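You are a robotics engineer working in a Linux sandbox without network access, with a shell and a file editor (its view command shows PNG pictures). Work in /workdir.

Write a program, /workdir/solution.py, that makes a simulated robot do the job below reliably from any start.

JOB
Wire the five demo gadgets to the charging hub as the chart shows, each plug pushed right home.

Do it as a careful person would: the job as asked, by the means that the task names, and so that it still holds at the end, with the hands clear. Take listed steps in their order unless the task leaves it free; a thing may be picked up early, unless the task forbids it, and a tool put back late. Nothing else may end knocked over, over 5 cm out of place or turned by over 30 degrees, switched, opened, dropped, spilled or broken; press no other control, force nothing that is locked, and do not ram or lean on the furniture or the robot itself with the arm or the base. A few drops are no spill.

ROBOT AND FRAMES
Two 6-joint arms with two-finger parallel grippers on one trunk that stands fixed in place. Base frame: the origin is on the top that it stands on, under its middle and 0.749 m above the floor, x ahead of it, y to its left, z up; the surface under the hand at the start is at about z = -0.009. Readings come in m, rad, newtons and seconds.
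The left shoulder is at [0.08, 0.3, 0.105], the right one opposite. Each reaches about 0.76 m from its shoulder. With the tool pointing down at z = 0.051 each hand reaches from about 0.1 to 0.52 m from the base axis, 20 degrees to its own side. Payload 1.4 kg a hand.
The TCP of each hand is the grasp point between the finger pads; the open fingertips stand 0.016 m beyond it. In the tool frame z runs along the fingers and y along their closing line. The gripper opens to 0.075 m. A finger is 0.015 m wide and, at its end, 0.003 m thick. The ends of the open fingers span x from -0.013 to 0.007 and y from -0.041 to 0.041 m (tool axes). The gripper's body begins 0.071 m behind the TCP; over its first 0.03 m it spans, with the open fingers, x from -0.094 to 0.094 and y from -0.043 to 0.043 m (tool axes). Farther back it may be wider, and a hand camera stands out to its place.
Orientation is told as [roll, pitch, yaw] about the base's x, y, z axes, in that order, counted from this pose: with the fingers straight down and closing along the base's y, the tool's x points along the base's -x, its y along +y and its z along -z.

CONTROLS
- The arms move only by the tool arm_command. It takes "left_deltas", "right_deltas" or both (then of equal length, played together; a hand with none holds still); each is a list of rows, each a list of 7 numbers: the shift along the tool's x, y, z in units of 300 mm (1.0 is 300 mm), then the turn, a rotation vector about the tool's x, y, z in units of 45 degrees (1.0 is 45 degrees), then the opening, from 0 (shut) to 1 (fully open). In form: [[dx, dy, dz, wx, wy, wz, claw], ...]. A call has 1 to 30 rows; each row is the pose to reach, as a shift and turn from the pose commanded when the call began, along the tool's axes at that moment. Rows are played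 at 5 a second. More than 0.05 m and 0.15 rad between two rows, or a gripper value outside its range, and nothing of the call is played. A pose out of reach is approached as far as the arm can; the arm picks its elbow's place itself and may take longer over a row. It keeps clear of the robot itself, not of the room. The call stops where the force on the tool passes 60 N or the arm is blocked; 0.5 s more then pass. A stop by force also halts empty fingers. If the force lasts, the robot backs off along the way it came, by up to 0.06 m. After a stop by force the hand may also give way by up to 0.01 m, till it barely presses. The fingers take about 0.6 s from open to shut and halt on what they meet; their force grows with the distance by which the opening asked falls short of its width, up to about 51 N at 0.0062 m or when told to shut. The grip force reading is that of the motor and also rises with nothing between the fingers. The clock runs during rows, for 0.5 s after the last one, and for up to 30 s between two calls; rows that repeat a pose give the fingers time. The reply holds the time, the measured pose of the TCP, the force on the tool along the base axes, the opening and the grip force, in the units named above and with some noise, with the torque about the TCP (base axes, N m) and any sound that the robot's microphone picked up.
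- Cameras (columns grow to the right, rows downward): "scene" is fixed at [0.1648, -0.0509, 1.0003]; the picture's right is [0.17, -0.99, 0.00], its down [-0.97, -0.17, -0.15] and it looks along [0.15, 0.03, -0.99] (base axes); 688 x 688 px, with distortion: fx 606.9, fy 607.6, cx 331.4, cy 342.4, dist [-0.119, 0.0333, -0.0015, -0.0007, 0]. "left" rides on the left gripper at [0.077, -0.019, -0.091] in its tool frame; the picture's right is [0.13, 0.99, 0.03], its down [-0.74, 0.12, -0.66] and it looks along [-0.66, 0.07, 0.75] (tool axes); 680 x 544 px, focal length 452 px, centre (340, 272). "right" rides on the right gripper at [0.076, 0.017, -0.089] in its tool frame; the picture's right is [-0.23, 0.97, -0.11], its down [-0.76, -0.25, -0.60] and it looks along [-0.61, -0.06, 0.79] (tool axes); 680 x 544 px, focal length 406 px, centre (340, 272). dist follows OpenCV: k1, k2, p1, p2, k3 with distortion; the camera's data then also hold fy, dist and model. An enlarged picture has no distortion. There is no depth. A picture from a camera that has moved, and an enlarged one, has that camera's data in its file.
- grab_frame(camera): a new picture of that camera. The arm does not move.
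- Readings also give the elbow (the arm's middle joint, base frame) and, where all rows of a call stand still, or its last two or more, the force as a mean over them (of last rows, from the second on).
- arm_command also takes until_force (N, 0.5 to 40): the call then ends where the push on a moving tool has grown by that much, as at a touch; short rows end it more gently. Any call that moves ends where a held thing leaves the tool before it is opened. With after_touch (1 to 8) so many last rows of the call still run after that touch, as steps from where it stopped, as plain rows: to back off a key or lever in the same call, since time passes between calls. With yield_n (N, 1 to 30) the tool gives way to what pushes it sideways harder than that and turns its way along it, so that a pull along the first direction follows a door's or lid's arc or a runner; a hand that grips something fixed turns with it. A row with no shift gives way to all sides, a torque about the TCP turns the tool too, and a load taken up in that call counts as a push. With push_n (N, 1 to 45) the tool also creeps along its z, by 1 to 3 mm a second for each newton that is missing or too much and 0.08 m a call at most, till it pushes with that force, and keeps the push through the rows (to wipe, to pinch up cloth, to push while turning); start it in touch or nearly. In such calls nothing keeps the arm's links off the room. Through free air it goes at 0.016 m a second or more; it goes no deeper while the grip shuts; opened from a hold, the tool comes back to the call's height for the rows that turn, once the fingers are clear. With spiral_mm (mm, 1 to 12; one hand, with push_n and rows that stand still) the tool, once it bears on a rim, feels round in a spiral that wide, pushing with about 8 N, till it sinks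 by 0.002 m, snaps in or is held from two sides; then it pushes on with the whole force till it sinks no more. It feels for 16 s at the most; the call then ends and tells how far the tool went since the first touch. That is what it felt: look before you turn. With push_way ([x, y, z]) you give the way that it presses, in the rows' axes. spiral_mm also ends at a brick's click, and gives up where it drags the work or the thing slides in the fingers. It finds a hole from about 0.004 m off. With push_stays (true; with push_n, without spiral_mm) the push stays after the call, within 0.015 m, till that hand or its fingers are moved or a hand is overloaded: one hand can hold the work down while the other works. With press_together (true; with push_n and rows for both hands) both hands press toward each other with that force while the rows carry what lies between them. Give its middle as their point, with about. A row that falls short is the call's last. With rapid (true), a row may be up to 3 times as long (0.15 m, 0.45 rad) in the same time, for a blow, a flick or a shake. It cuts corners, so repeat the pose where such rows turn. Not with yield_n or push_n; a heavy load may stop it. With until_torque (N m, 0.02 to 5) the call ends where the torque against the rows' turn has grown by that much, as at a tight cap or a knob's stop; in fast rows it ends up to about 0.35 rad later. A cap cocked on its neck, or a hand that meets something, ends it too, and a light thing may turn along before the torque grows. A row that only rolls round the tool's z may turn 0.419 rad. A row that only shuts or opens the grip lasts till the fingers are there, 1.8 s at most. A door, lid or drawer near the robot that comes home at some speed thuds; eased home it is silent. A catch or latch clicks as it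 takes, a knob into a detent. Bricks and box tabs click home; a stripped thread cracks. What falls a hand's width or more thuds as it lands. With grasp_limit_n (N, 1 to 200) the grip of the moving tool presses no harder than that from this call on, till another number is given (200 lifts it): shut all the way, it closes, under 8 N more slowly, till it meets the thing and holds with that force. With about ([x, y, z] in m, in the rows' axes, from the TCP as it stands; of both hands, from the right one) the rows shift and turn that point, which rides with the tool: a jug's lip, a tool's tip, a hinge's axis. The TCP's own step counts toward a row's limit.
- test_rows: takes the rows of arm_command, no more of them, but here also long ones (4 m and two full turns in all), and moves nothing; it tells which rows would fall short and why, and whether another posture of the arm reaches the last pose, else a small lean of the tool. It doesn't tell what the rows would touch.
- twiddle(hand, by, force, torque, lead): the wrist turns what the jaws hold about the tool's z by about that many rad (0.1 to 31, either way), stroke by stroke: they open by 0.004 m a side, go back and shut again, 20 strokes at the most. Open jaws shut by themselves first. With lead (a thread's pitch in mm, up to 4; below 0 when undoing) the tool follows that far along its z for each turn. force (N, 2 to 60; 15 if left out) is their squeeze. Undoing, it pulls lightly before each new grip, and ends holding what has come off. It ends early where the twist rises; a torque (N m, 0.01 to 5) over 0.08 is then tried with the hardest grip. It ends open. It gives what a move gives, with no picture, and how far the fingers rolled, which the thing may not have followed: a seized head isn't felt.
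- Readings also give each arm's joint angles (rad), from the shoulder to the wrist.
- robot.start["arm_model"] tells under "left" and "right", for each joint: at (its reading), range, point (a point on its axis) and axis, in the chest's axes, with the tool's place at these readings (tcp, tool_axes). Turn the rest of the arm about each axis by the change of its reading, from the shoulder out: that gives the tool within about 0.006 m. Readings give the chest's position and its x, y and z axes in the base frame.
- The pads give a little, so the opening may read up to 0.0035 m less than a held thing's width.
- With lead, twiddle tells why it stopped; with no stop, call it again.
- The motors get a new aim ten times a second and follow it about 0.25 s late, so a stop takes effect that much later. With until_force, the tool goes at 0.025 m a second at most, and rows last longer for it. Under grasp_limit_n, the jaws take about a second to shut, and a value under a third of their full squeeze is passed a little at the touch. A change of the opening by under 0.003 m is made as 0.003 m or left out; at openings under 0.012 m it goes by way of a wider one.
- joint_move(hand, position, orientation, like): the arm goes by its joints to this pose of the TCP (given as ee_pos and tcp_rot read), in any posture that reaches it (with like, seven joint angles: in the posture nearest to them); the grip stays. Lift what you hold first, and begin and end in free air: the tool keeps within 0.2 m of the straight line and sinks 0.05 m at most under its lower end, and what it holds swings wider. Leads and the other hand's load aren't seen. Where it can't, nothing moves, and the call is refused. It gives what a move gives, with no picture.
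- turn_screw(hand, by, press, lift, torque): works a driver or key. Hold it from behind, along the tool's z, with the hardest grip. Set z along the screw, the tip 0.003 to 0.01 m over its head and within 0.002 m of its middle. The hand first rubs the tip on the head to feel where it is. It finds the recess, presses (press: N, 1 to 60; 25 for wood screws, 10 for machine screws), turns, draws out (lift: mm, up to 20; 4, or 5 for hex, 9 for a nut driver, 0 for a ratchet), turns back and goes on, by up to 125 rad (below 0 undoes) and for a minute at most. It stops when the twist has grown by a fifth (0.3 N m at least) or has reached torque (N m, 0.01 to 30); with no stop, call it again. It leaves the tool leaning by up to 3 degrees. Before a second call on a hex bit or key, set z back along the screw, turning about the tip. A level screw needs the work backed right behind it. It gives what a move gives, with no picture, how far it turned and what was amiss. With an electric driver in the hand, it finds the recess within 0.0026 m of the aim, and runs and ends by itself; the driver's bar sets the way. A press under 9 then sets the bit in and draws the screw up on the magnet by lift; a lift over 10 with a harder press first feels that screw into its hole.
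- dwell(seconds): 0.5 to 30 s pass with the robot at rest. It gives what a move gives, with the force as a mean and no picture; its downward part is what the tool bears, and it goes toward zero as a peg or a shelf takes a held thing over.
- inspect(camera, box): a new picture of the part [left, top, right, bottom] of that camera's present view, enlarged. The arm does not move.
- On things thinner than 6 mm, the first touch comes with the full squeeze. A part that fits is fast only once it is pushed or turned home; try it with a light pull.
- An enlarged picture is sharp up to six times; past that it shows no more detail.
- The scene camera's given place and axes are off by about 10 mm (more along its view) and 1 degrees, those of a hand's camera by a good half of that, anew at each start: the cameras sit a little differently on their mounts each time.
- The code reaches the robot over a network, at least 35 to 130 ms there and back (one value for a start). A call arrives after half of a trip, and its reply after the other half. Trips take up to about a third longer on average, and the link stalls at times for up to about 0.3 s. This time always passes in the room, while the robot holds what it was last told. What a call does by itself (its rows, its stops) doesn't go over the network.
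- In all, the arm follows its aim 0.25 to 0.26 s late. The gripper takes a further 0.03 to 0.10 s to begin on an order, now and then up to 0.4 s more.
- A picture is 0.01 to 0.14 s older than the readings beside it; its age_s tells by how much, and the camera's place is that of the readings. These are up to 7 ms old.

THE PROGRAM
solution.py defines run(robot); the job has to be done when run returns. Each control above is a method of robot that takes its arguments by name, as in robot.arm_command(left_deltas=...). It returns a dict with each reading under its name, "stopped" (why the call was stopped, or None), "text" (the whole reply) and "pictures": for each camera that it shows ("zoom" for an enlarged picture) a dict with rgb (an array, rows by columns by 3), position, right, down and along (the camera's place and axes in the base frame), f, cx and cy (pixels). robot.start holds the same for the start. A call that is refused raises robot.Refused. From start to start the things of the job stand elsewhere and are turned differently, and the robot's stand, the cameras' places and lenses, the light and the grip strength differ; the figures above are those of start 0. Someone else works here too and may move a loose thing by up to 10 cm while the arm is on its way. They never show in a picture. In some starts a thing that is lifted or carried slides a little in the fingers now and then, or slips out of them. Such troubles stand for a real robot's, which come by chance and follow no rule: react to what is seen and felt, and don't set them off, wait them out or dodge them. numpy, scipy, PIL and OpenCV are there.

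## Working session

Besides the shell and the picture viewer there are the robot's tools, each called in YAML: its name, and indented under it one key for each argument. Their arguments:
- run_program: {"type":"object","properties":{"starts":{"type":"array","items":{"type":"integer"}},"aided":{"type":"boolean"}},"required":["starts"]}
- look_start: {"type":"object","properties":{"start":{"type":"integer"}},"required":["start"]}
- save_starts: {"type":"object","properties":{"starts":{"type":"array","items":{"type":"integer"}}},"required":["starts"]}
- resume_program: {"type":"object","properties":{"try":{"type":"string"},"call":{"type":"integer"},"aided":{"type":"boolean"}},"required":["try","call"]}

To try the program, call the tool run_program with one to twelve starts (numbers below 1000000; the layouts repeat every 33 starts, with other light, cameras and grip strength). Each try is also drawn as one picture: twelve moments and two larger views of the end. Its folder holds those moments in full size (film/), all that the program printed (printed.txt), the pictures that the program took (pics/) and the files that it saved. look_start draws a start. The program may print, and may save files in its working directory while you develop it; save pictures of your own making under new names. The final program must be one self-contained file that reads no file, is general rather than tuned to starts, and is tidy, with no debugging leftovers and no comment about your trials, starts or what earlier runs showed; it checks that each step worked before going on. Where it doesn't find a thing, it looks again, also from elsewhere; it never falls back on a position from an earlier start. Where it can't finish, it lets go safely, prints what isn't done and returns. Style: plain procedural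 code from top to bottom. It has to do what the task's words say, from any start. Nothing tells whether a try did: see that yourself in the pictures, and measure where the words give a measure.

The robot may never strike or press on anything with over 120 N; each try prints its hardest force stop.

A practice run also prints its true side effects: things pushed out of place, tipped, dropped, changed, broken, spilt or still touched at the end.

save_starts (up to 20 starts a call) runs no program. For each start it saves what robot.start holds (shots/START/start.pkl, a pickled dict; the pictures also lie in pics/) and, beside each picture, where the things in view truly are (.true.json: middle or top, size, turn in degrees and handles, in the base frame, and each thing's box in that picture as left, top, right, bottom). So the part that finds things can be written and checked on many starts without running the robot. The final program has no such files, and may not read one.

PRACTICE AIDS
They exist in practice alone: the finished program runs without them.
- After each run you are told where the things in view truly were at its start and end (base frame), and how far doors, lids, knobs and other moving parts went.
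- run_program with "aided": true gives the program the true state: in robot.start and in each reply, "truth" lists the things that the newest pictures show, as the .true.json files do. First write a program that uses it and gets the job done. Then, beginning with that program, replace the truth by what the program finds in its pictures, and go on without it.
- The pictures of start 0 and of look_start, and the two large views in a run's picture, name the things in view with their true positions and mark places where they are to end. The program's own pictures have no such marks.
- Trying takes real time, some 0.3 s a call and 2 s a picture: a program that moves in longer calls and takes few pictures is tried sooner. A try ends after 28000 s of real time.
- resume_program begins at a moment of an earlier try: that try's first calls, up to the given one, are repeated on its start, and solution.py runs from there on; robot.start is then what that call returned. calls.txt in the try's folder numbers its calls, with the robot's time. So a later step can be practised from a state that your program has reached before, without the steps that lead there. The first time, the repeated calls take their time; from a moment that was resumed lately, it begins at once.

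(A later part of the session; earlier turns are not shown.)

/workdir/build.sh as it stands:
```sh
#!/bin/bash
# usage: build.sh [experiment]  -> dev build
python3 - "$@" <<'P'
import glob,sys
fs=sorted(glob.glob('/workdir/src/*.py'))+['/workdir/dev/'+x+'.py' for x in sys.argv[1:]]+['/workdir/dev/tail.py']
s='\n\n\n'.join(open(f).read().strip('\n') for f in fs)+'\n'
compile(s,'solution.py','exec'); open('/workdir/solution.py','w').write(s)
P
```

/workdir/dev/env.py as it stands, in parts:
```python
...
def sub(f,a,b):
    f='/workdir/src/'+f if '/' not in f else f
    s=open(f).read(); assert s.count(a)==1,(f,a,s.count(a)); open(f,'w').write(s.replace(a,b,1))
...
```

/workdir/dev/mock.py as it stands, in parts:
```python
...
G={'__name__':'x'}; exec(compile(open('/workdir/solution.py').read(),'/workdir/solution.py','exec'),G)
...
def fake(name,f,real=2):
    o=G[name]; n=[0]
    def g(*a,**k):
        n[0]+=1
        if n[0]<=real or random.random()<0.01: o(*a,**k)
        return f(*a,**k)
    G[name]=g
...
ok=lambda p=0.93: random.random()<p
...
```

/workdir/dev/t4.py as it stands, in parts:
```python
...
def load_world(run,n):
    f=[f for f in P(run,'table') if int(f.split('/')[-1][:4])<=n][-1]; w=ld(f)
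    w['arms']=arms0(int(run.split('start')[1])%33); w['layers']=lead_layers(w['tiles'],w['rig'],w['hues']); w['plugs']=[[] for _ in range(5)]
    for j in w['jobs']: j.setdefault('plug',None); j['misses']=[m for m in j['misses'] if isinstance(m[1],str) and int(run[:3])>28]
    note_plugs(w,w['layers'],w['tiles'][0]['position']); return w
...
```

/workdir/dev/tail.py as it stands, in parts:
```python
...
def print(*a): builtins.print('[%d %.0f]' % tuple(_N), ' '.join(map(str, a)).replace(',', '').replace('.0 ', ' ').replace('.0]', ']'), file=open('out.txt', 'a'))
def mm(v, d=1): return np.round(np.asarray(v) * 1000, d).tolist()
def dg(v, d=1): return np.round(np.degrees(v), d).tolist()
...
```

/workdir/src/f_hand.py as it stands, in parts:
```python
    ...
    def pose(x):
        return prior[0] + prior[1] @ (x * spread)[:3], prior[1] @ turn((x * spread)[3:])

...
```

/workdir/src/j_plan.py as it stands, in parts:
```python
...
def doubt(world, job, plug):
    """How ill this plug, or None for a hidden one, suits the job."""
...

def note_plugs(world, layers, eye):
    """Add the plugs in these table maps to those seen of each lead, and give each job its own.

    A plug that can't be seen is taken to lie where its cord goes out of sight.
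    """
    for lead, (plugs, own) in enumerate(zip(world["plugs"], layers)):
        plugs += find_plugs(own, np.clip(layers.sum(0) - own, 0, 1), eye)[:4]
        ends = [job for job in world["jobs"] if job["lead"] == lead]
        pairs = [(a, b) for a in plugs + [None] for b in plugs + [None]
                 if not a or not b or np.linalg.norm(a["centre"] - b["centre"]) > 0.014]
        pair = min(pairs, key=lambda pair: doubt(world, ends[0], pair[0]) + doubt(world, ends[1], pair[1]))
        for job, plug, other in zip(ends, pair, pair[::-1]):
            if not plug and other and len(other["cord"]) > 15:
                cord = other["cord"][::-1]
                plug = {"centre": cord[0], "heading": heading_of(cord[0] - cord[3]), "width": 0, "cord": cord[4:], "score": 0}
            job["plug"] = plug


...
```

```bash
cd /workdir && cat src/k_act.py
```

```text
# ---------------------------------------------------------------- taking and laying down

def set_fingers(arm, opening):
    play(arm, [arm["aim"]] * 3, opening)


def roll_of(pose):
    return np.arctan2(pose[1][2, 1], pose[1][2, 2])


def grasp_pose(arm, pose, grip):
    """The hand's pose on a plug that lies so, following its slope and roll as far as the table allows."""
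    roll, slope, heading = Rotation.from_matrix(pose[1]).as_euler("xyz")
    roll = np.clip(roll, -22 * DEG, 22 * DEG) * (abs(roll) < 62 * DEG)
    R = Rotation.from_euler("xyz", [roll, np.clip(slope, -3 * DEG, 10 * DEG), heading]).as_matrix()
    p, R = chain((pose[0], R), grip)
    return p - arm["overreach"] * np.cross(R[:, 1], UP), R


def spot_plug(world, arm, job, expected):
    """Pose of the job's plug under the hovering hand; None if it isn't there."""
    picture = look(arm, expected[0], 1.5)
    masks = colour_masks(picture["rgb"], world["hues"], 0.13)
    spot = thickest_spot(picture, masks[job["lead"]], masks.sum(0) - masks[job["lead"]], expected[0], 0.045)
    dump("spot", (picture, world["hues"], job, plug_size(world, job["kind"]), expected))  # DEV
    if spot is None:
        print("  no spot")  # DEV
        return None

    def best_fit(kind):
        best, spread = (None, None, 0), np.r_[0.02, 0.02, 0.01, np.array([12, 6, 15]) * DEG]
        for roll in (0, 30, -30) if kind == "round" else (0, 90, 45, -45):
            if best[2] < 0.78:
                R = expected[1] @ turn([roll * DEG, 0, 0])
                fit = fit_plug(picture, world["hues"][job["lead"]], plug_size(world, kind), (spot, R), (expected[0], R), spread)
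                best = fit if fit[2] > best[2] * 1.12 else best
        return best

    own, other = best_fit(job["kind"]), other_end(world, job)
    rival = 0 if other["done"] else best_fit(other["kind"])[2]
    if own[2]: print("  spot", mm((own[0] - expected[0]) @ expected[1], 0), dg(turn_vector(expected[1].T @ own[1]), 0), own[2], rival)  # DEV
    return None if own[2] < 0.25 or rival > max(own[2] + 0.1, 0.78) else own[:2]


def held_plug(world, arm, job, held):
    """Pose of the plug in the hand's frame, starting from where it was; None if the fingers don't hold it."""
    kind, size = job["kind"], plug_size(world, job["kind"])
    if abs(arm["gap"] + PAD_GIVE - size[1]) > 0.0015:
        print("  gap wrong", mm(arm["gap"]))  # DEV
        return None
    picture = look(arm, place_of(arm, arm["lean"] @ FINGER_HEEL), 3.2)
    hand = picture["p"], picture["R"]
    start, spread = chain(hand, held), np.r_[0.005, 0.002, 0.004, np.array([5, 8, 3]) * DEG]
    *pose, agreement = fit_plug(picture, world["hues"][job["lead"]], size, start, start, spread, gripper_mask(picture, 0.001))
    dump("held", (picture, world["hues"][job["lead"]], size, start))  # DEV
    if agreement < 0.28:
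        print("  held poor", agreement)  # DEV
        return None
    p, R = chain(inverse(hand), pose)
    eye, scale = arm["camera"]["position"] + arm["camera shift"], world["scale"][kind]
    if abs(R[1, 2]) < 0.05:
        # Held flat, the plug lies midway between the fingers; where it seems to lie aside, its size is misjudged.
        note_scale(world, kind, scale * (1 + np.clip(p[1] / eye[1], -0.05, 0.05)), 0.3 * MM / abs(eye[1]))
    held = eye + (p - eye) * world["scale"][kind] / scale, R
    print("  held", mm(heel_and_tilt(held)[0]), dg(turn_vector(R.T @ FINGERS_DOWN)), agreement, "gap", mm(arm["gap"]), round(world["scale"][kind], 3))  # DEV
    return held


def heel_and_tilt(held):
    """The fingers' heel in the frame of the plug that they hold, and how far they lean along it."""
    p, R = inverse(held)
    return p + R @ FINGER_HEEL, np.arctan2(R[0, 2], -R[2, 2])


def grip_error(held, grip):
    """How far the plug sits from where it should in the fingers; up to 1 is good."""
    (heel, tilt), (right_heel, right_tilt) = heel_and_tilt(held), heel_and_tilt(inverse(grip))
    along, _, up = heel - right_heel
    return max(along / 0.0035, -along / 0.004, up / 0.0022, abs(held[1][1, 2]) / 0.3,
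               (right_tilt - tilt) / (8 * DEG), (tilt - right_tilt) / (46 * DEG - right_tilt))


def take_plug(world, arm, job, pose, grip, exactly):
    """Close the fingers on the plug's body with their tips on the table. Returns its pose in the hand, or None."""
    kind = job["kind"]
    for tolerance in (1, 1.3, np.inf):
        size, grasp = plug_size(world, kind), grasp_pose(arm, pose, grip)
        if min(joint_margin(arm, *grasp), joint_margin(arm, *raised(grasp))) < 0.02:
            print("  out of reach")  # DEV
            return None
        close_in(arm, grasp, size[1] + FINGER_PLAY)
        picture = look(arm, pose[0], 2.6)
        spread = np.r_[0.006, 0.006, 0.006, np.array([6, 3, 4]) * DEG]
        before = pose  # DEV
        *pose, agreement = fit_plug(picture, world["hues"][job["lead"]], size, pose, pose, spread, gripper_mask(picture, 0.001))
        print("  refit", mm((pose[0] - before[0]) @ before[1]), dg(turn_vector(before[1].T @ pose[1])), agreement); dump("refit", (picture, world["hues"][job["lead"]], size, before))  # DEV
        grasp = grasp_pose(arm, pose, grip)
        if agreement < 0.2 or joint_margin(arm, *grasp) < 0.02:
            return None
        lower(arm, grasp, 0.0015)
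        set_fingers(arm, 0)
        width, hand = arm["gap"] + PAD_GIVE, (arm["p"], arm["R"])
        held = chain(inverse(grasp), pose)
        if abs(width - size[1]) < 0.0012:
            if not exactly:
                return held
            move(arm, hand[0] + 0.03 * UP, step=0.012)
            seen = held_plug(world, arm, job, held)
            if seen:
                arm["overreach"] += 0.5 * np.clip(heel_and_tilt(seen)[0][0] + HEEL_BEHIND[kind], -0.005, 0.005)
            if not seen or grip_error(seen, grip) < tolerance:
                return seen or held
            lower(arm, hand, -0.001)
            pose = chain((arm["p"], arm["R"]), seen)
        elif abs(width - size[2]) < 0.001:
            print("  gap edge")  # DEV
            note_failure(job, "rolled")
            return None if exactly else chain(inverse(grip), (np.zeros(3), turn([np.pi / 2, 0, 0])))
        else: print("  gap", mm(arm["gap"])); dump("badgap", look(arm, place_of(arm, FINGER_HEEL), 2.5))  # DEV
        set_fingers(arm, size[1] + FINGER_PLAY)
    return None


def take_cord(world, arm, job, spot, grip):
    """Close the fingers on the job's cord near this spot."""
    picture = look(arm, spot[0], 1.5)
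    across = np.arange(-35, 35.1, 0.5)
    area = patch(spot[0], heading_of(spot[1][:, 0]), np.arange(-4, 5), across)
    mask = colour_masks(picture["rgb"], [world["hues"][job["lead"]]])[0]
    cover = ndimage.gaussian_filter1d(sample(mask, project(picture, area)).mean(0), 3)
    best = np.argmax(cover - 0.005 * np.abs(across))
    print("  cord at", across[best], round(float(cover[best]), 2))  # DEV
    if cover[best] < 0.3:
        return False
    grasp = chain((area[4, best], spot[1]), grip)
    close_in(arm, grasp, 0.018)
    lower(arm, grasp, 0.02)
    set_fingers(arm, 0)
    print("  cord gap", mm(arm["gap"]))  # DEV
    return 0.0005 < arm["gap"] < 0.005


def let_go(arm):
    """Open the fingers a little and draw them back along their length."""
    set_fingers(arm, max(arm["gap"] + 0.01, 0.016))
    move(arm, arm["aim"][0] - 0.03 * arm["aim"][1][:, 2], step=0.01)


def lay_down(world, arm, pose, height):
    """Carry what the hand holds at this height to the pose, and leave it on the table."""
    travel(world, arm, (pose[0] + 0.02 * UP, pose[1]), height=height)
    lower(arm, pose, 0.02)
    let_go(arm)


def lay_flat(world, job, step, held):
    """Lay the plug at its new place, with the hand rolled over so that the plug settles on a broad face."""
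    roll = roll_of(chain(step["grip"], held))
    rolls = [roll] if abs(roll) < 70 * DEG else [roll, -roll][::(-1) ** job["turns"]]
    grips = [chain((np.zeros(3), turn([-np.clip(each, -55 * DEG, 55 * DEG), 0, 0])), step["grip"]) for each in rolls]
    poses = (laying_pose(world, step["arm"], step["places"], grip)[1] for grip in grips)
    print("  lay flat", dg(rolls, 0))  # DEV
    lay_down(world, step["arm"], next(filter(None, poses), step["lay"]), 0.055)


# ---------------------------------------------------------------- plugging in

def plugging_pose(world, arm, job, held, tip_place):
    """The tool's pose that holds the plug square to the sockets with its tip here, and that tip in the tool's frame.

    The hand leans back a little more where it would meet a tall gadget before the plug is home.
    """
    size, (heel, tilt) = plug_size(world, job["kind"]), heel_and_tilt(held)
    needed = np.interp(size[0] / 2 - heel[0], *TILT_AT_TALL_GADGET) * (job["kind"] == "small")
    axes = world["rig"]["axes"] @ turn([0, -np.clip(needed - tilt, 0, 3 * DEG), 0])
    tip = chain((np.zeros(3), arm["lean"]), chain(held, (np.array([size[0] / 2 + size[4], 0, 0]), np.eye(3))))
    return chain((tip_place, axes), inverse(tip)), tip[0]


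def sighting_offset(world, arm, job, held):
    """Where to set the plug's tip on the face so that the camera sees the socket over the plug, between the fingers."""
    size = plug_size(world, job["kind"])
    eye = (arm["camera"]["position"] + arm["camera shift"] - held[0]) @ held[1]
    notch = np.array([0, 0, (size[2] + SOCKET_SIZE[job["kind"]][1]) / 2 + 0.0018])
    stretch = (size[0] / 2 + size[4] - eye[0]) / (size[0] / 2 - np.array([0, 0.01, 0]) - eye[0])
    return world["rig"]["axes"] @ ((eye + (notch - eye) * stretch) * [0, -1, -1])


def first_look(world, arm, job, held):
    """Hold the plug aside and find its socket. Returns the plug's pose in the hand, the socket and the camera's place."""
    rig, kind, aside = world["rig"], job["kind"], -np.sign(arm["camera"]["position"][1])
    expected = arm["origin"] + rig["axes"] @ job["socket"]
    for offset in ([-35, 24 * aside, 13 if kind == "large" else 20], [-35, -26 * aside, 30], [-45, 10 * aside, 40]):
        travel(world, arm, plugging_pose(world, arm, job, held, expected + rig["axes"] @ offset * MM)[0])
        take_lean(arm, rig)
        seen = held_plug(world, arm, job, held)
        if seen is None and arm["gap"] < 0.006:
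            break
        picture = look(arm, expected, 3.5)
        socket, score = find_socket(picture, rig, kind, world["scale"][kind], expected, 0.017)
        print("  socket", mm((socket - expected) @ rig["axes"]), round(float(score), 2)); dump("first", (picture, rig, kind, world["scale"][kind], expected))  # DEV
        if seen and score > 0.75:
            return seen, socket, picture["position"]
    return None, None, None


def sight_socket(world, arm, job, held, socket, eye):
    """Set the plug's tip on the face under the socket, and find the socket anew from there."""
    rig, kind = world["rig"], job["kind"]
    log = []  # DEV
    for _ in range(5):
        pose, tip = plugging_pose(world, arm, job, held, socket + sighting_offset(world, arm, job, held))
        error = poke(arm, pose, tip, rig["axes"][:, 0]) @ rig["axes"]
        socket = on_face(rig, eye, socket, place_of(arm, tip))
        log.append(mm(error))  # DEV
        if (np.abs(error) < [0.002, 0.0012, 0.0012]).all():
            break
    print("  sight", *log)  # DEV
    picture = look(arm, socket - 0.008 * UP, 3.2)
    p, R = chain((picture["p"], picture["R"]), held)
    body = cv2.convexHull(project(picture, p + body_points(plug_size(world, kind)) @ R.T).astype(np.int32))
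    hidden = cv2.fillConvexPoly(gripper_mask(picture, 0.0004), body, 1)
    seen, score = find_socket(picture, rig, kind, world["scale"][kind], socket, 0.006, hidden)
    print("  close", mm((seen - socket) @ rig["axes"]), round(float(score), 2)); dump("close", (picture, rig, kind, world["scale"][kind], socket, seen, held))  # DEV
    return seen if score > 0.62 else socket


def push_home(world, arm, job, held, target):
    """Set the plug's tip on the target, wiggle it in and push. Returns "home", "stuck" or "missed"."""
    axes = world["rig"]["axes"]
    inward, left, _ = axes.T
    pose, tip = plugging_pose(world, arm, job, held, target)

    def depth():
        return (place_of(arm, tip) - target) @ inward

    def push(*efforts):
        aims = []
        for ahead, aside, nod in efforts:
            R = turn(-left * nod * DEG) @ pose[1]
            resting = target + arm["lag"] + depth() * inward - R @ tip, R
            aims.append(wound_up(arm, resting, tip, ahead * inward + aside * left))
        play(arm, through([arm["aim"]] + aims))
        log.append((efforts[len(efforts) // 2][0], *mm((place_of(arm, tip) - target) @ axes)))  # DEV

    log = []  # DEV
    for count in range(6):
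        error = poke(arm, pose, tip, inward) @ axes
        log.append(mm(error))  # DEV
        if error[0] > 0.0012 or (np.abs(error[1:]) < np.array([1.0, 0.5]) * (1 + 0.15 * count) * MM).all():
            break
    print("  poke", *log); log = []  # DEV
    snaps = arm["heard"].count("snap")
    push(*[(2, sway, 0) for sway in SWAYS], *[(force, 0, 0) for force in (5, 8, 11, 14, 14)])
    for force in PUSHES + (None,):
        push((6, 0, 0), (2, 0, 0))
        if arm["heard"].count("snap") > snaps or depth() < 0.0018 or force is None:
            break
        nod = 3 * (force > PUSHES[0])
        push((force / 2, 0, -nod), (force, 0, -nod), (force, 1.5, nod), (force, -1.5, nod), (PUSHES[0], 0, 0))
    outcome = "home" if arm["heard"].count("snap") > snaps else "stuck" if force is None else "missed"
    print("  push", outcome, *log, spy(world, arm, job, outcome))  # DEV
    push((0, 0, 0))
    for force in (6, 12, 18, 24):
        if outcome != "home" and depth() > 0.0005:
            push((-force / 2, 0, 0), (-force, 1, 0), (-force, -1, 0), (-force, 0, 0))
            print("  pulled", mm(depth()))  # DEV
    return outcome


def plug_in(world, arm, job, held, grip):
    """Bring the held plug to its socket and push it home."""
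    arm["lag"] = world["rig"]["axes"] @ USUAL_LAG
    for heights in TRIAL_HEIGHTS:
        held, socket, eye = first_look(world, arm, job, held)
        if not held or grip_error(held, grip) > 1.8:
            break
        socket = sight_socket(world, arm, job, held, socket, eye)
        for height in heights:
            outcome = push_home(world, arm, job, held, socket + UP * height * MM)
            if outcome == "home":
                return True
            if outcome == "stuck":
                break
        move(arm, arm["p"] - 0.03 * world["rig"]["axes"][:, 0], arm["R"], 0.01)
    return False


def carry_out(world, job, step):
    """Do one planned step, and note where it failed."""
    arm, grip, action = step["arm"], step["grip"], step["action"]
    arm["lean"] = np.eye(3)
    grasp = chain(step["spot"], grip)
    travel(world, arm, hover_pose(grasp), 0.03)
    note_failure(job, action + arm["name"])
    if action == "tug":
        held = take_cord(world, arm, job, step["spot"], grip)
    else:
        pose = spot_plug(world, arm, job, step["spot"])
        if pose is None or (action == "plug in" and abs(roll_of(pose)) > 38 * DEG):
            note_failure(job, "rolled" if pose else "not there")
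            return
        held = take_plug(world, arm, job, pose, grip, action == "plug in")
    if not held:
        let_go(arm)
    elif action == "tug":
        lay_down(world, arm, step["lay"], 0.035)
    elif action == "shift":
        lay_flat(world, job, step, held)
    elif grip_error(held, grip) < 1.6 and plug_in(world, arm, job, held, grip):
        job["done"] = True
        let_go(arm)
    else:
        lay_down(world, arm, laying_pose(world, arm, laying_places(world, job), grip)[1] or grasp, CARRY_HEIGHT)
```

```bash
cd /workdir && cat dev/env.py dev/tail.py dev/mock.py dev/t4.py dev/v.py dev/sum.py lg.sh
```

```text
import glob,pickle,sys,json,time
for f in sorted(glob.glob('/workdir/src/*.py')): exec(compile(open(f).read(),f,'exec'))
sys.path.insert(0,'/workdir/dev')
from mont import mont
np.set_printoptions(precision=4,suppress=True,linewidth=200)
def mm(v, d=1): return np.round(np.asarray(v,float) * 1000, d).tolist()
def dg(v, d=1): return np.round(np.degrees(v), d).tolist()
def dump(*a): pass
S17=[0,2,5,7,11,14,18,21,25,27,29,31]
def D17(s): return pickle.load(open(f'/workdir/runs/017_start{s}/D.pkl','rb'))
def bgr(x): return np.ascontiguousarray(np.clip(x,0,255).astype(np.uint8)[...,::-1]) if x.ndim==3 else cv2.cvtColor(np.clip(x,0,255).astype(np.uint8),cv2.COLOR_GRAY2BGR)
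def loadpic(run,n):
    f=glob.glob(f'/workdir/runs/{run}/pics/{n:03d}_*.png')[0]
    d={k:(np.array(v) if isinstance(v,list) else v) for k,v in json.load(open(f[:-4]+'.json')).items()}
    d['rgb']=cv2.imread(f)[...,::-1].copy(); return d
def gridlines(im,rows,cols,st=20):
    im=bgr(im); tol=abs(rows[1]-rows[0])*600
    for v in range(-600,600,st):
        i=np.argmin(abs(rows*1000-v))
        if abs(rows[i]*1000-v)<tol: im[i,::4]=(0,255,255); cv2.putText(im,str(v),(0,int(i)-2),0,0.4,(0,0,255),1)
        j=np.argmin(abs(cols*1000-v))
        if abs(cols[j]*1000-v)<tol: im[::4,j]=(0,255,255); cv2.putText(im,str(v),(int(j)+1,10),0,0.35,(0,0,255),1)
    return im
def sub(f,a,b):
    f='/workdir/src/'+f if '/' not in f else f
    s=open(f).read(); assert s.count(a)==1,(f,a,s.count(a)); open(f,'w').write(s.replace(a,b,1))
def arms0(s=0):
    class Rb: start=pickle.load(open(f'/workdir/shots/{s}/start.pkl','rb'))
    return [make_arm(Rb,n) for n in('left','right')]
def P(run,pat): return sorted(glob.glob(f'/workdir/runs/{run}/*_{pat}.pkl'))
def ld(f): return pickle.load(open(f,'rb'))
def drawfit(pic,label=''):
    im=bgr(pic['rgb'])
    if isinstance(pic.get('dbg'),tuple) and len(pic['dbg'])==4:
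        px,tg,cl,g=pic['dbg']
        for a,c,e in zip(px,cl,g): cv2.circle(im,tuple(np.round(a).astype(int).tolist()),3,(0,255,0) if c and abs(e)<0.25 else (0,255,255) if c else (0,0,255),-1)
    elif isinstance(pic.get('dbg'),tuple):
        for a in project(pic,pic['dbg'][0]): cv2.circle(im,tuple(np.round(a).astype(int).tolist()),2,(0,0,255),-1)
    im=im[::-1,::-1].copy(); cv2.putText(im,label,(8,40),0,1.3,(0,255,255),3); return im
def between(f,a,b,new):
    f='/workdir/src/'+f; s=open(f).read(); i=s.index(a); j=s.index(b,i) if b else len(s); open(f,'w').write(s[:i]+new+s[j:])


import builtins, pickle, traceback
_N = [0, 0.0]
def print(*a): builtins.print('[%d %.0f]' % tuple(_N), ' '.join(map(str, a)).replace(',', '').replace('.0 ', ' ').replace('.0]', ']'), file=open('out.txt', 'a'))
def mm(v, d=1): return np.round(np.asarray(v) * 1000, d).tolist()
def dg(v, d=1): return np.round(np.degrees(v), d).tolist()
def dump(name, x): pickle.dump(x, open('%04d_%s.pkl' % (_N[0], name), 'wb'))
class _Spy:
    def __init__(s, r): s._r = r; s.start = r.start; s.truth = {}
    def __getstate__(s): return {}
    def __getattr__(s, n):
        if n.startswith('_'): raise AttributeError(n)
        f = getattr(s._r, n)
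        if n == 'Refused' or not callable(f): return f
        def g(**k):
            x = f(**k); _N[0] += 1; _N[1] = x.get('t', _N[1])
            for t in x.get('truth') or []: s.truth[t['name']] = t
            for l in x['text'].splitlines():
                if l.startswith('heard'): print(l)
            return x
        return g
_run = run
def run(robot):
    np.set_printoptions(precision=4, suppress=True, linewidth=200)
    try: _run(_Spy(robot))
    except SystemExit: print("LIMIT")
    except Exception: print(traceback.format_exc()); builtins.print(traceback.format_exc()[-200:])

COL=['yellow','red','green','blue','purple']
def tru(world, job):
    t = world['robot'].truth.get('%s %s plug' % (COL[job['lead']], job['kind']))
    return t and (mm(t['centre'], 0), round((t['yaw'] + 270) % 360 - 180), t['tilt'])
def spy(world, arm, job, tag):
    if not SPY or tag != 'stuck': return ''
    dump(tag, look(arm, place_of(arm, FINGER_HEEL) - 0.005 * UP, 2.2))
    return tru(world, job)
def report(world, job, step, pending):
    if _N[1] > LIMIT: raise SystemExit
    plug = job['plug']; print('ORDER', *['%s%s %.1f' % (COL[j['lead']][0], j['kind'][0], awkwardness(world, j)) for j in pending])
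    print('JOB', COL[job['lead']], job['kind'], 'turn', job['turns'], plug and (mm(plug['centre'][:2], 0), dg(plug['heading'], 0), mm(plug['width']), round(float(plug['score']), 2)), 'truth', tru(world, job),
          step and (step['action'], step['arm']['name'], round(float(step['cost']), 2), dg(turn_vector(step['grip'][1] @ FINGERS_DOWN), 0), step.get('lay') and (mm(step['lay'][0][:2], 0), dg(np.arctan2(-step['lay'][1][0, 1], step['lay'][1][1, 1]), 0))))
SPY=1; LIMIT=1100; GADGETS_FIRST=0
"""Smoke test of solution.py's control flow with a fake robot and faked perception results."""
import pickle,os,sys,random,numpy as np
os.makedirs('/tmp/mock',exist_ok=True); os.chdir('/tmp/mock'); os.system('rm -f /tmp/mock/*')
G={'__name__':'x'}; exec(compile(open('/workdir/solution.py').read(),'/workdir/solution.py','exec'),G)
G['dump']=lambda *a:None
random.seed(int(sys.argv[1]) if len(sys.argv)>1 else 0)
D=pickle.load(open('/workdir/runs/017_start0/D.pkl','rb')); S=D['start']
Rot=G['Rotation']
class Robot:
    start=S
    class Refused(Exception): pass
    def __init__(s):
        s.A={n:G['make_arm'](s,n) for n in('left','right')}; s.t=0; s.w=0.0141
    def reply(s,text=''):
        r=dict(S,t=s.t,text=text,stopped=None)
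        for n,a in s.A.items():
            r[n+'_ee_pos']=a['p'].tolist(); r[n+'_tcp_rot']=Rot.from_matrix(a['R']@G['FINGERS_DOWN']).as_euler('xyz').tolist(); r[n+'_gripper_width']=a['gap']
        return r
    def arm_command(s,**k):
        for n,a in s.A.items():
            rows=k.get(n+'_deltas')
            if rows is None: continue
            assert 1<=len(rows)<=30
            x=np.vstack([np.zeros(7),rows]); assert (x[:,6]>=0).all() and (x[:,6]<=1).all()
            assert np.linalg.norm(np.diff(x[:,:3],axis=0),axis=1).max()*0.3<0.05
            W=Rot.from_rotvec(x[:,3:6]*np.pi/4); assert (W[:-1].inv()*W[1:]).magnitude().max()<0.15
            a['p'],a['R']=a['p']+a['R']@x[-1,:3]*0.3,a['R']@W[-1].as_matrix(); a['gap']=x[-1,6]*0.075 or s.w; s.t+=0.5+0.2*len(rows)
        return s.reply('heard: snap' if random.random()<0.15 else 'heard: pop' if random.random()<0.005 else '')
    def dwell(s,**k): return s.reply()
    def cam(s,c): return S['pictures']['scene'] if c=='scene' else G['moved'](s.A[c]['camera'],(s.A[c]['p'],s.A[c]['R']))
    def grab_frame(s,camera): return {'text':'','pictures':{camera:s.cam(camera)}}
    def inspect(s,camera,box): return {'text':'','pictures':{'zoom':D['chart'] if camera=='scene' else s.cam(camera)}}
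R=Robot()
def fake(name,f,real=2):
    o=G[name]; n=[0]
    def g(*a,**k):
        n[0]+=1
        if n[0]<=real or random.random()<0.01: o(*a,**k)
        return f(*a,**k)
    G[name]=g
def cache(name,key):
    o=G[name]; c={}
    def g(*a):
        k=key(*a)
        if k not in c: c[k]=o(*a)
        return c[k]
    G[name]=g
ok=lambda p=0.93: random.random()<p
fake('take_tiles',lambda *a:D['tiles'])
cache('lead_layers',lambda t,*a:len(t)); cache('find_plugs',lambda o,*a:float(o.sum()))
fake('fingertip_offset',lambda *a:np.zeros(3)); fake('lean_of_hand',lambda *a:np.zeros(3))
fake('find_ports',lambda p,rig:(rig['origin']+[0,0,0.019],0.9),1)
fake('find_socket',lambda p,rig,kind,sc,e,*a:(e,0.9-0.1*random.random() if ok() else 0.3))
ref=pickle.load(open('/workdir/dev/ref.pkl','rb'))
fake('read_label',lambda p,rig,s:ref[[1,2,-1,0,-2].index(round((s-rig['origin'])@rig['axes'][:,1]/0.105))])
def fp(p,m,size,start,*a,**k):
    return (*start,0.9 if ok(0.96) else 0.1)
fake('fit_plug',fp,5)
_co=G['carry_out']
def co(w,j,*a): R.w={'round':0.0100,'small':0.012,'large':0.0143}[j['kind']]; return _co(w,j,*a)
G['carry_out']=co
def ts(p,m,c,e,r): return e if ok() else None
fake('thickest_spot',ts)
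def tc(*a): R.w=0.003; return ok(0.7)
fake('take_cord',tc,9)
fake('wound_up',lambda arm,start,pose,*a:G['line'](start,(pose[0]-arm['lag'],pose[1]),0.02),30)
G['LIMIT']=1e9; G['GADGETS_FIRST']=0
G['run'](R)
os.system("grep -c . out.txt 2>/dev/null && grep -E 'RESULT|Not|OUT OF|TIGHT|LOOK' out.txt | cut -c1-60 | awk '{print $3,$NF}' | sort | uniq -c")
"""t4.py RUN n ... : redo look_from_above + plan on table dumps and draw"""
exec(open('/workdir/dev/env.py').read())
COL='yrgbp'
def load_world(run,n):
    f=[f for f in P(run,'table') if int(f.split('/')[-1][:4])<=n][-1]; w=ld(f)
    w['arms']=arms0(int(run.split('start')[1])%33); w['layers']=lead_layers(w['tiles'],w['rig'],w['hues']); w['plugs']=[[] for _ in range(5)]
    for j in w['jobs']: j.setdefault('plug',None); j['misses']=[m for m in j['misses'] if isinstance(m[1],str) and int(run[:3])>28]
    note_plugs(w,w['layers'],w['tiles'][0]['position']); return w
def show(w,label,plan=True):
    S=1.25; im=cv2.resize(bgr(mosaic(w['tiles'],TABLE_MAP)),None,fx=S,fy=S,interpolation=cv2.INTER_CUBIC); px=lambda p:tuple((table_cells(p)*S).astype(int).tolist())
    pend=[j for j in w['jobs'] if not j['done']]; loose=[j['lead'] for j in pend if j['kind']=='large']
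    for j in pend:
        if j['plug']: cv2.putText(im,j['kind'][0].upper()+('?' if not j['plug']['score'] else ''),px(j['plug']['centre']),0,0.5,(255,255,255),1)
    pend=[j for j in pend if j['kind']=='large' or j['lead'] not in loose]
    if pend and plan:
        j=min(pend,key=lambda j:awkwardness(w,j)); t=time.time(); st=j['plug'] and plan_step(w,j)
        print(label,*['%s%s %.1f<%s'%(COL[k['lead']],k['kind'][0],awkwardness(w,k),''.join(COL[l] for l in range(5) if l!=k['lead'] and k['plug'] and lies_under(w,k,l))) for k in pend],'=>',COL[j['lead']],st and (st['action'],st['arm']['name'],round(float(st['cost']),2)),round(time.time()-t,1),'seat',[round(float(seated_share(w,k,w['tiles'])),2) for k in w['jobs'] if k['done']])
        if j['plug']:
            for q in j['plug']['cord']: cv2.circle(im,px(q),1,(255,255,255),-1)
        if st and 'lay' in st:
            pl=chain(st['lay'],inverse(st['grip'])); cv2.line(im,px(st['spot'][0]),px(pl[0]),(0,0,0),1); cv2.arrowedLine(im,px(pl[0]),px(pl[0]+0.025*pl[1][:,0]),(255,255,0),2)
    c=px(w['rig']['origin']); im=np.pad(im,((100,100),(100,100),(0,0)))[c[1]+30:c[1]+430,c[0]+100-375:c[0]+100+375].copy(); cv2.putText(im,label,(5,390),0,0.7,(0,255,255),2); return im
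if __name__=='__main__':
    ims=[]
    for a in sys.argv[1:]:
        if 'start' in a: run=a
        else: ims.append(show(load_world(run,int(a)),run[9:]+' '+a))
    ims+=[ims[0]*0]*(len(ims)%2); cv2.imwrite('/tmp/v.png',np.vstack([np.hstack(ims[i:i+2]) for i in range(0,len(ims),2)]))
"""v.py RUN n1 n2 ... : redo and draw the dumps with these call numbers"""
exec(open('/workdir/dev/env.py').read())
def redo(f):
    tag=f.split('_')[-1][:-4]; d=ld(f); lab=f.split('/')[-1][:-4].lstrip('0')
    if tag in('held','refit'):
        pic,hue,size,start=d
        sp=np.r_[0.005,0.002,0.004,np.array([3,8,3])*DEG] if tag=='held' else np.r_[0.006,0.006,0.006,np.array([4,3,4])*DEG]
        a=fit_plug(pic,hue,size,start,start,sp,gripper_mask(pic,0.001))[2]; lab+=' %.2f'%a
    elif tag=='first':
        pic,rig,kind,sc,e=d; lab+=' %.2f'%find_socket(pic,rig,kind,sc,e,0.017)[1]
    elif tag=='table':
        return bgr(mosaic(d['tiles'],TABLE_MAP)[:544,140:820])
    else: pic=d if isinstance(d,dict) else d[0]
    return drawfit(pic,lab)
if __name__=='__main__':
    ims=[]
    for a in sys.argv[1:]:
        if 'start' in a: run=a; continue
        if a[0]=='c': cols=int(a[1:]); continue
        for f in sorted(glob.glob('/workdir/runs/%s/%04d_*.pkl'%(run,int(a)))): ims.append(cv2.resize(redo(f),(680,544)))
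    cols=globals().get('cols',min(len(ims),3)); w=min(680,1500//cols)
    ims=[cv2.resize(i,(w,w*4//5),interpolation=cv2.INTER_AREA) for i in ims]; ims+=[ims[0]*0]*(-len(ims)%cols)
    cv2.imwrite('/tmp/v.png',np.vstack([np.hstack(ims[i:i+cols]) for i in range(0,len(ims),cols)]))
import re,sys
for run in sys.argv[1:]:
    print('==',run)
    L=[re.sub(r'^\[(\d+) \d+\] +',r'\1 ',l.rstrip()) for l in open(f'/workdir/runs/{run}/out.txt')]
    s=None
    for l in L:
        w=l.split()
        if len(w)<2: continue
        if w[1]=='JOB':
            m=re.search(r"\('(plug in|shift|tug|\w+)' '(\w)",l); s=f"{w[0]} {w[2][:3]} {w[3][:2]} {m and m[1][:4]} {m and m[2]}:"
        elif s is None: continue
        elif w[1]=='RESULT': print(s,w[-1][0]); s=None
        elif w[1]=='held':
            n=re.findall(r'-?[\d.]+',l)
            s+=' poor' if 'poor' in l else f" h{float(n[1]):.0f},{float(n[3]):.0f},{-float(n[5]):.0f}"
        elif w[1]=='gap': s+=' gap'+w[-1]
        elif w[1]=='lean': s+=' |'
        elif w[1]=='socket' and float(w[-1])<0.75: s+=' nosock'
        elif w[1]=='close' and float(w[-1])<0.62: s+=' noclose'
        elif w[1]=='push': s+=' '+w[2].upper()+re.findall(r'\((\d+) ',l)[-2]
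        elif w[1]=='no': s+=' nospot'
        elif w[1]=='spot' and float(w[-2])<0.75: s+=f' spot{w[-2]}/{w[-1]}'
        elif w[1]=='refit' and float(w[-1])<0.7: s+=f' refit{w[-1]}'
        elif w[1] in('STOPPED','OUT','TIGHT') or 'pop' in l or 'thud' in l: s+=' '+(w[1] if w[1]!='heard:' else w[2])
#!/bin/bash
# lg.sh RUN_startN [exclude-regex]
sed -n '/JOB/,$p' runs/$1/out.txt | grep -v -E "^\[[0-9 ]+\] +(${2:-XXXX})" | sed -E 's/^\[([0-9]+) [0-9]+\] +/\1 /; s/RESULT.* (True|False)/=> \1/' | cut -c1-${3:-220}
```

```bash
cd /workdir && cat > /tmp/a.py <<'E'
import sys; sys.argv=['x']
exec(open('/workdir/dev/t4.py').read().split("if __name__")[0])
for run,n,lead in(('028_start31',232,0),('028_start5',539,4)):
    w=load_world(run,n)
    ends=[j for j in w['jobs'] if j['lead']==lead]
    print(run,[(j['kind'],j['done']) for j in ends],w['scale'])
    for p in w['plugs'][lead]:
        print(mm(p['centre'],0),dg(p['heading'],0),mm(p['width']),round(p['score'],2),len(p['cord']),mm(p['cord'][-1],0),[round(doubt(w,j,p),2) for j in ends])
E
python3 /tmp/a.py
```

```text
028_start31 [('large', True), ('round', False)] {'large': np.float64(0.9852966823291285), 'small': 1.0, 'round': 1.0}
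[400.0, 144.0, 2.0] -1.0 19.6 1.62 64 [330.0, 43.0, 2.0] [np.float64(-0.74), np.float64(1.39)]
[333.0, 39.0, 2.0] -80.0 14.5 1.52 64 [401.0, 148.0, 2.0] [np.float64(9.13), np.float32(1.67)]
[348.0, 147.0, 2.0] -115.0 10.9 1.26 63 [322.0, 76.0, 2.0] [np.float64(3.35), np.float64(1.24)]
028_start5 [('large', True), ('small', False)] {'large': np.float64(0.9587237920053547), 'small': 1.0, 'round': 1.0}
[328.0, -164.0, 2.0] -1.0 15.7 1.59 51 [223.0, -171.0, 2.0] [np.float64(-0.57), np.float64(1.35)]
```

```bash
cd /workdir && cat > /tmp/a.py <<'E'
exec(open('/workdir/dev/env.py').read())
sub('j_plan.py','''def note_plugs(world, layers, eye):''','''def pair_doubt(world, ends, pair):
    """The doubt of a lead's two plugs, less for each whose cord is seen to run to the other."""
    joined = sum(np.linalg.norm(a["cord"][-1] - b["centre"]) < 0.02 for a, b in (pair, pair[::-1]) if a and b)
    return doubt(world, ends[0], pair[0]) + doubt(world, ends[1], pair[1]) - 0.4 * joined


def note_plugs(world, layers, eye):''')
sub('j_plan.py','key=lambda pair: doubt(world, ends[0], pair[0]) + doubt(world, ends[1], pair[1]))','key=lambda pair: pair_doubt(world, ends, pair))')
m='/workdir/dev/mock.py'
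sub(m,"fake('wound_up',lambda arm,start,pose,*a:G['line'](start,(pose[0]-arm['lag'],pose[1]),0.02),30)","fake('wound_up',lambda arm,pose,*a:(pose[0]-arm['lag'],pose[1]),30)\nfake('seated_share',lambda *a:1.0 if ok(0.995) else 0.0,3)")
E
python3 /tmp/a.py && ./build.sh && time python3 dev/mock.py; tail -5 /tmp/mock/out.txt
```

```text
529
      1 Not 1.
      2 Not 3.
      2 Not 5.
     53 RESULT False
      6 RESULT True
[886 1241] Not plugged in: the hub end of lead 1.
[886 1241] Not plugged in: the hub end of lead 3.
[886 1241] Not plugged in: the gadget end of lead 3.
[886 1241] Not plugged in: the hub end of lead 5.
[886 1241] Not plugged in: the gadget end of lead 5.
real	0m48.656s
user	0m48.621s
sys	0m0.304s
```

```bash
cd /workdir && sed -i 's/LIMIT=1100/LIMIT=1200/' dev/tail.py && ./build.sh && cp -r src /tmp/src_029
```

```text
(no output)
```

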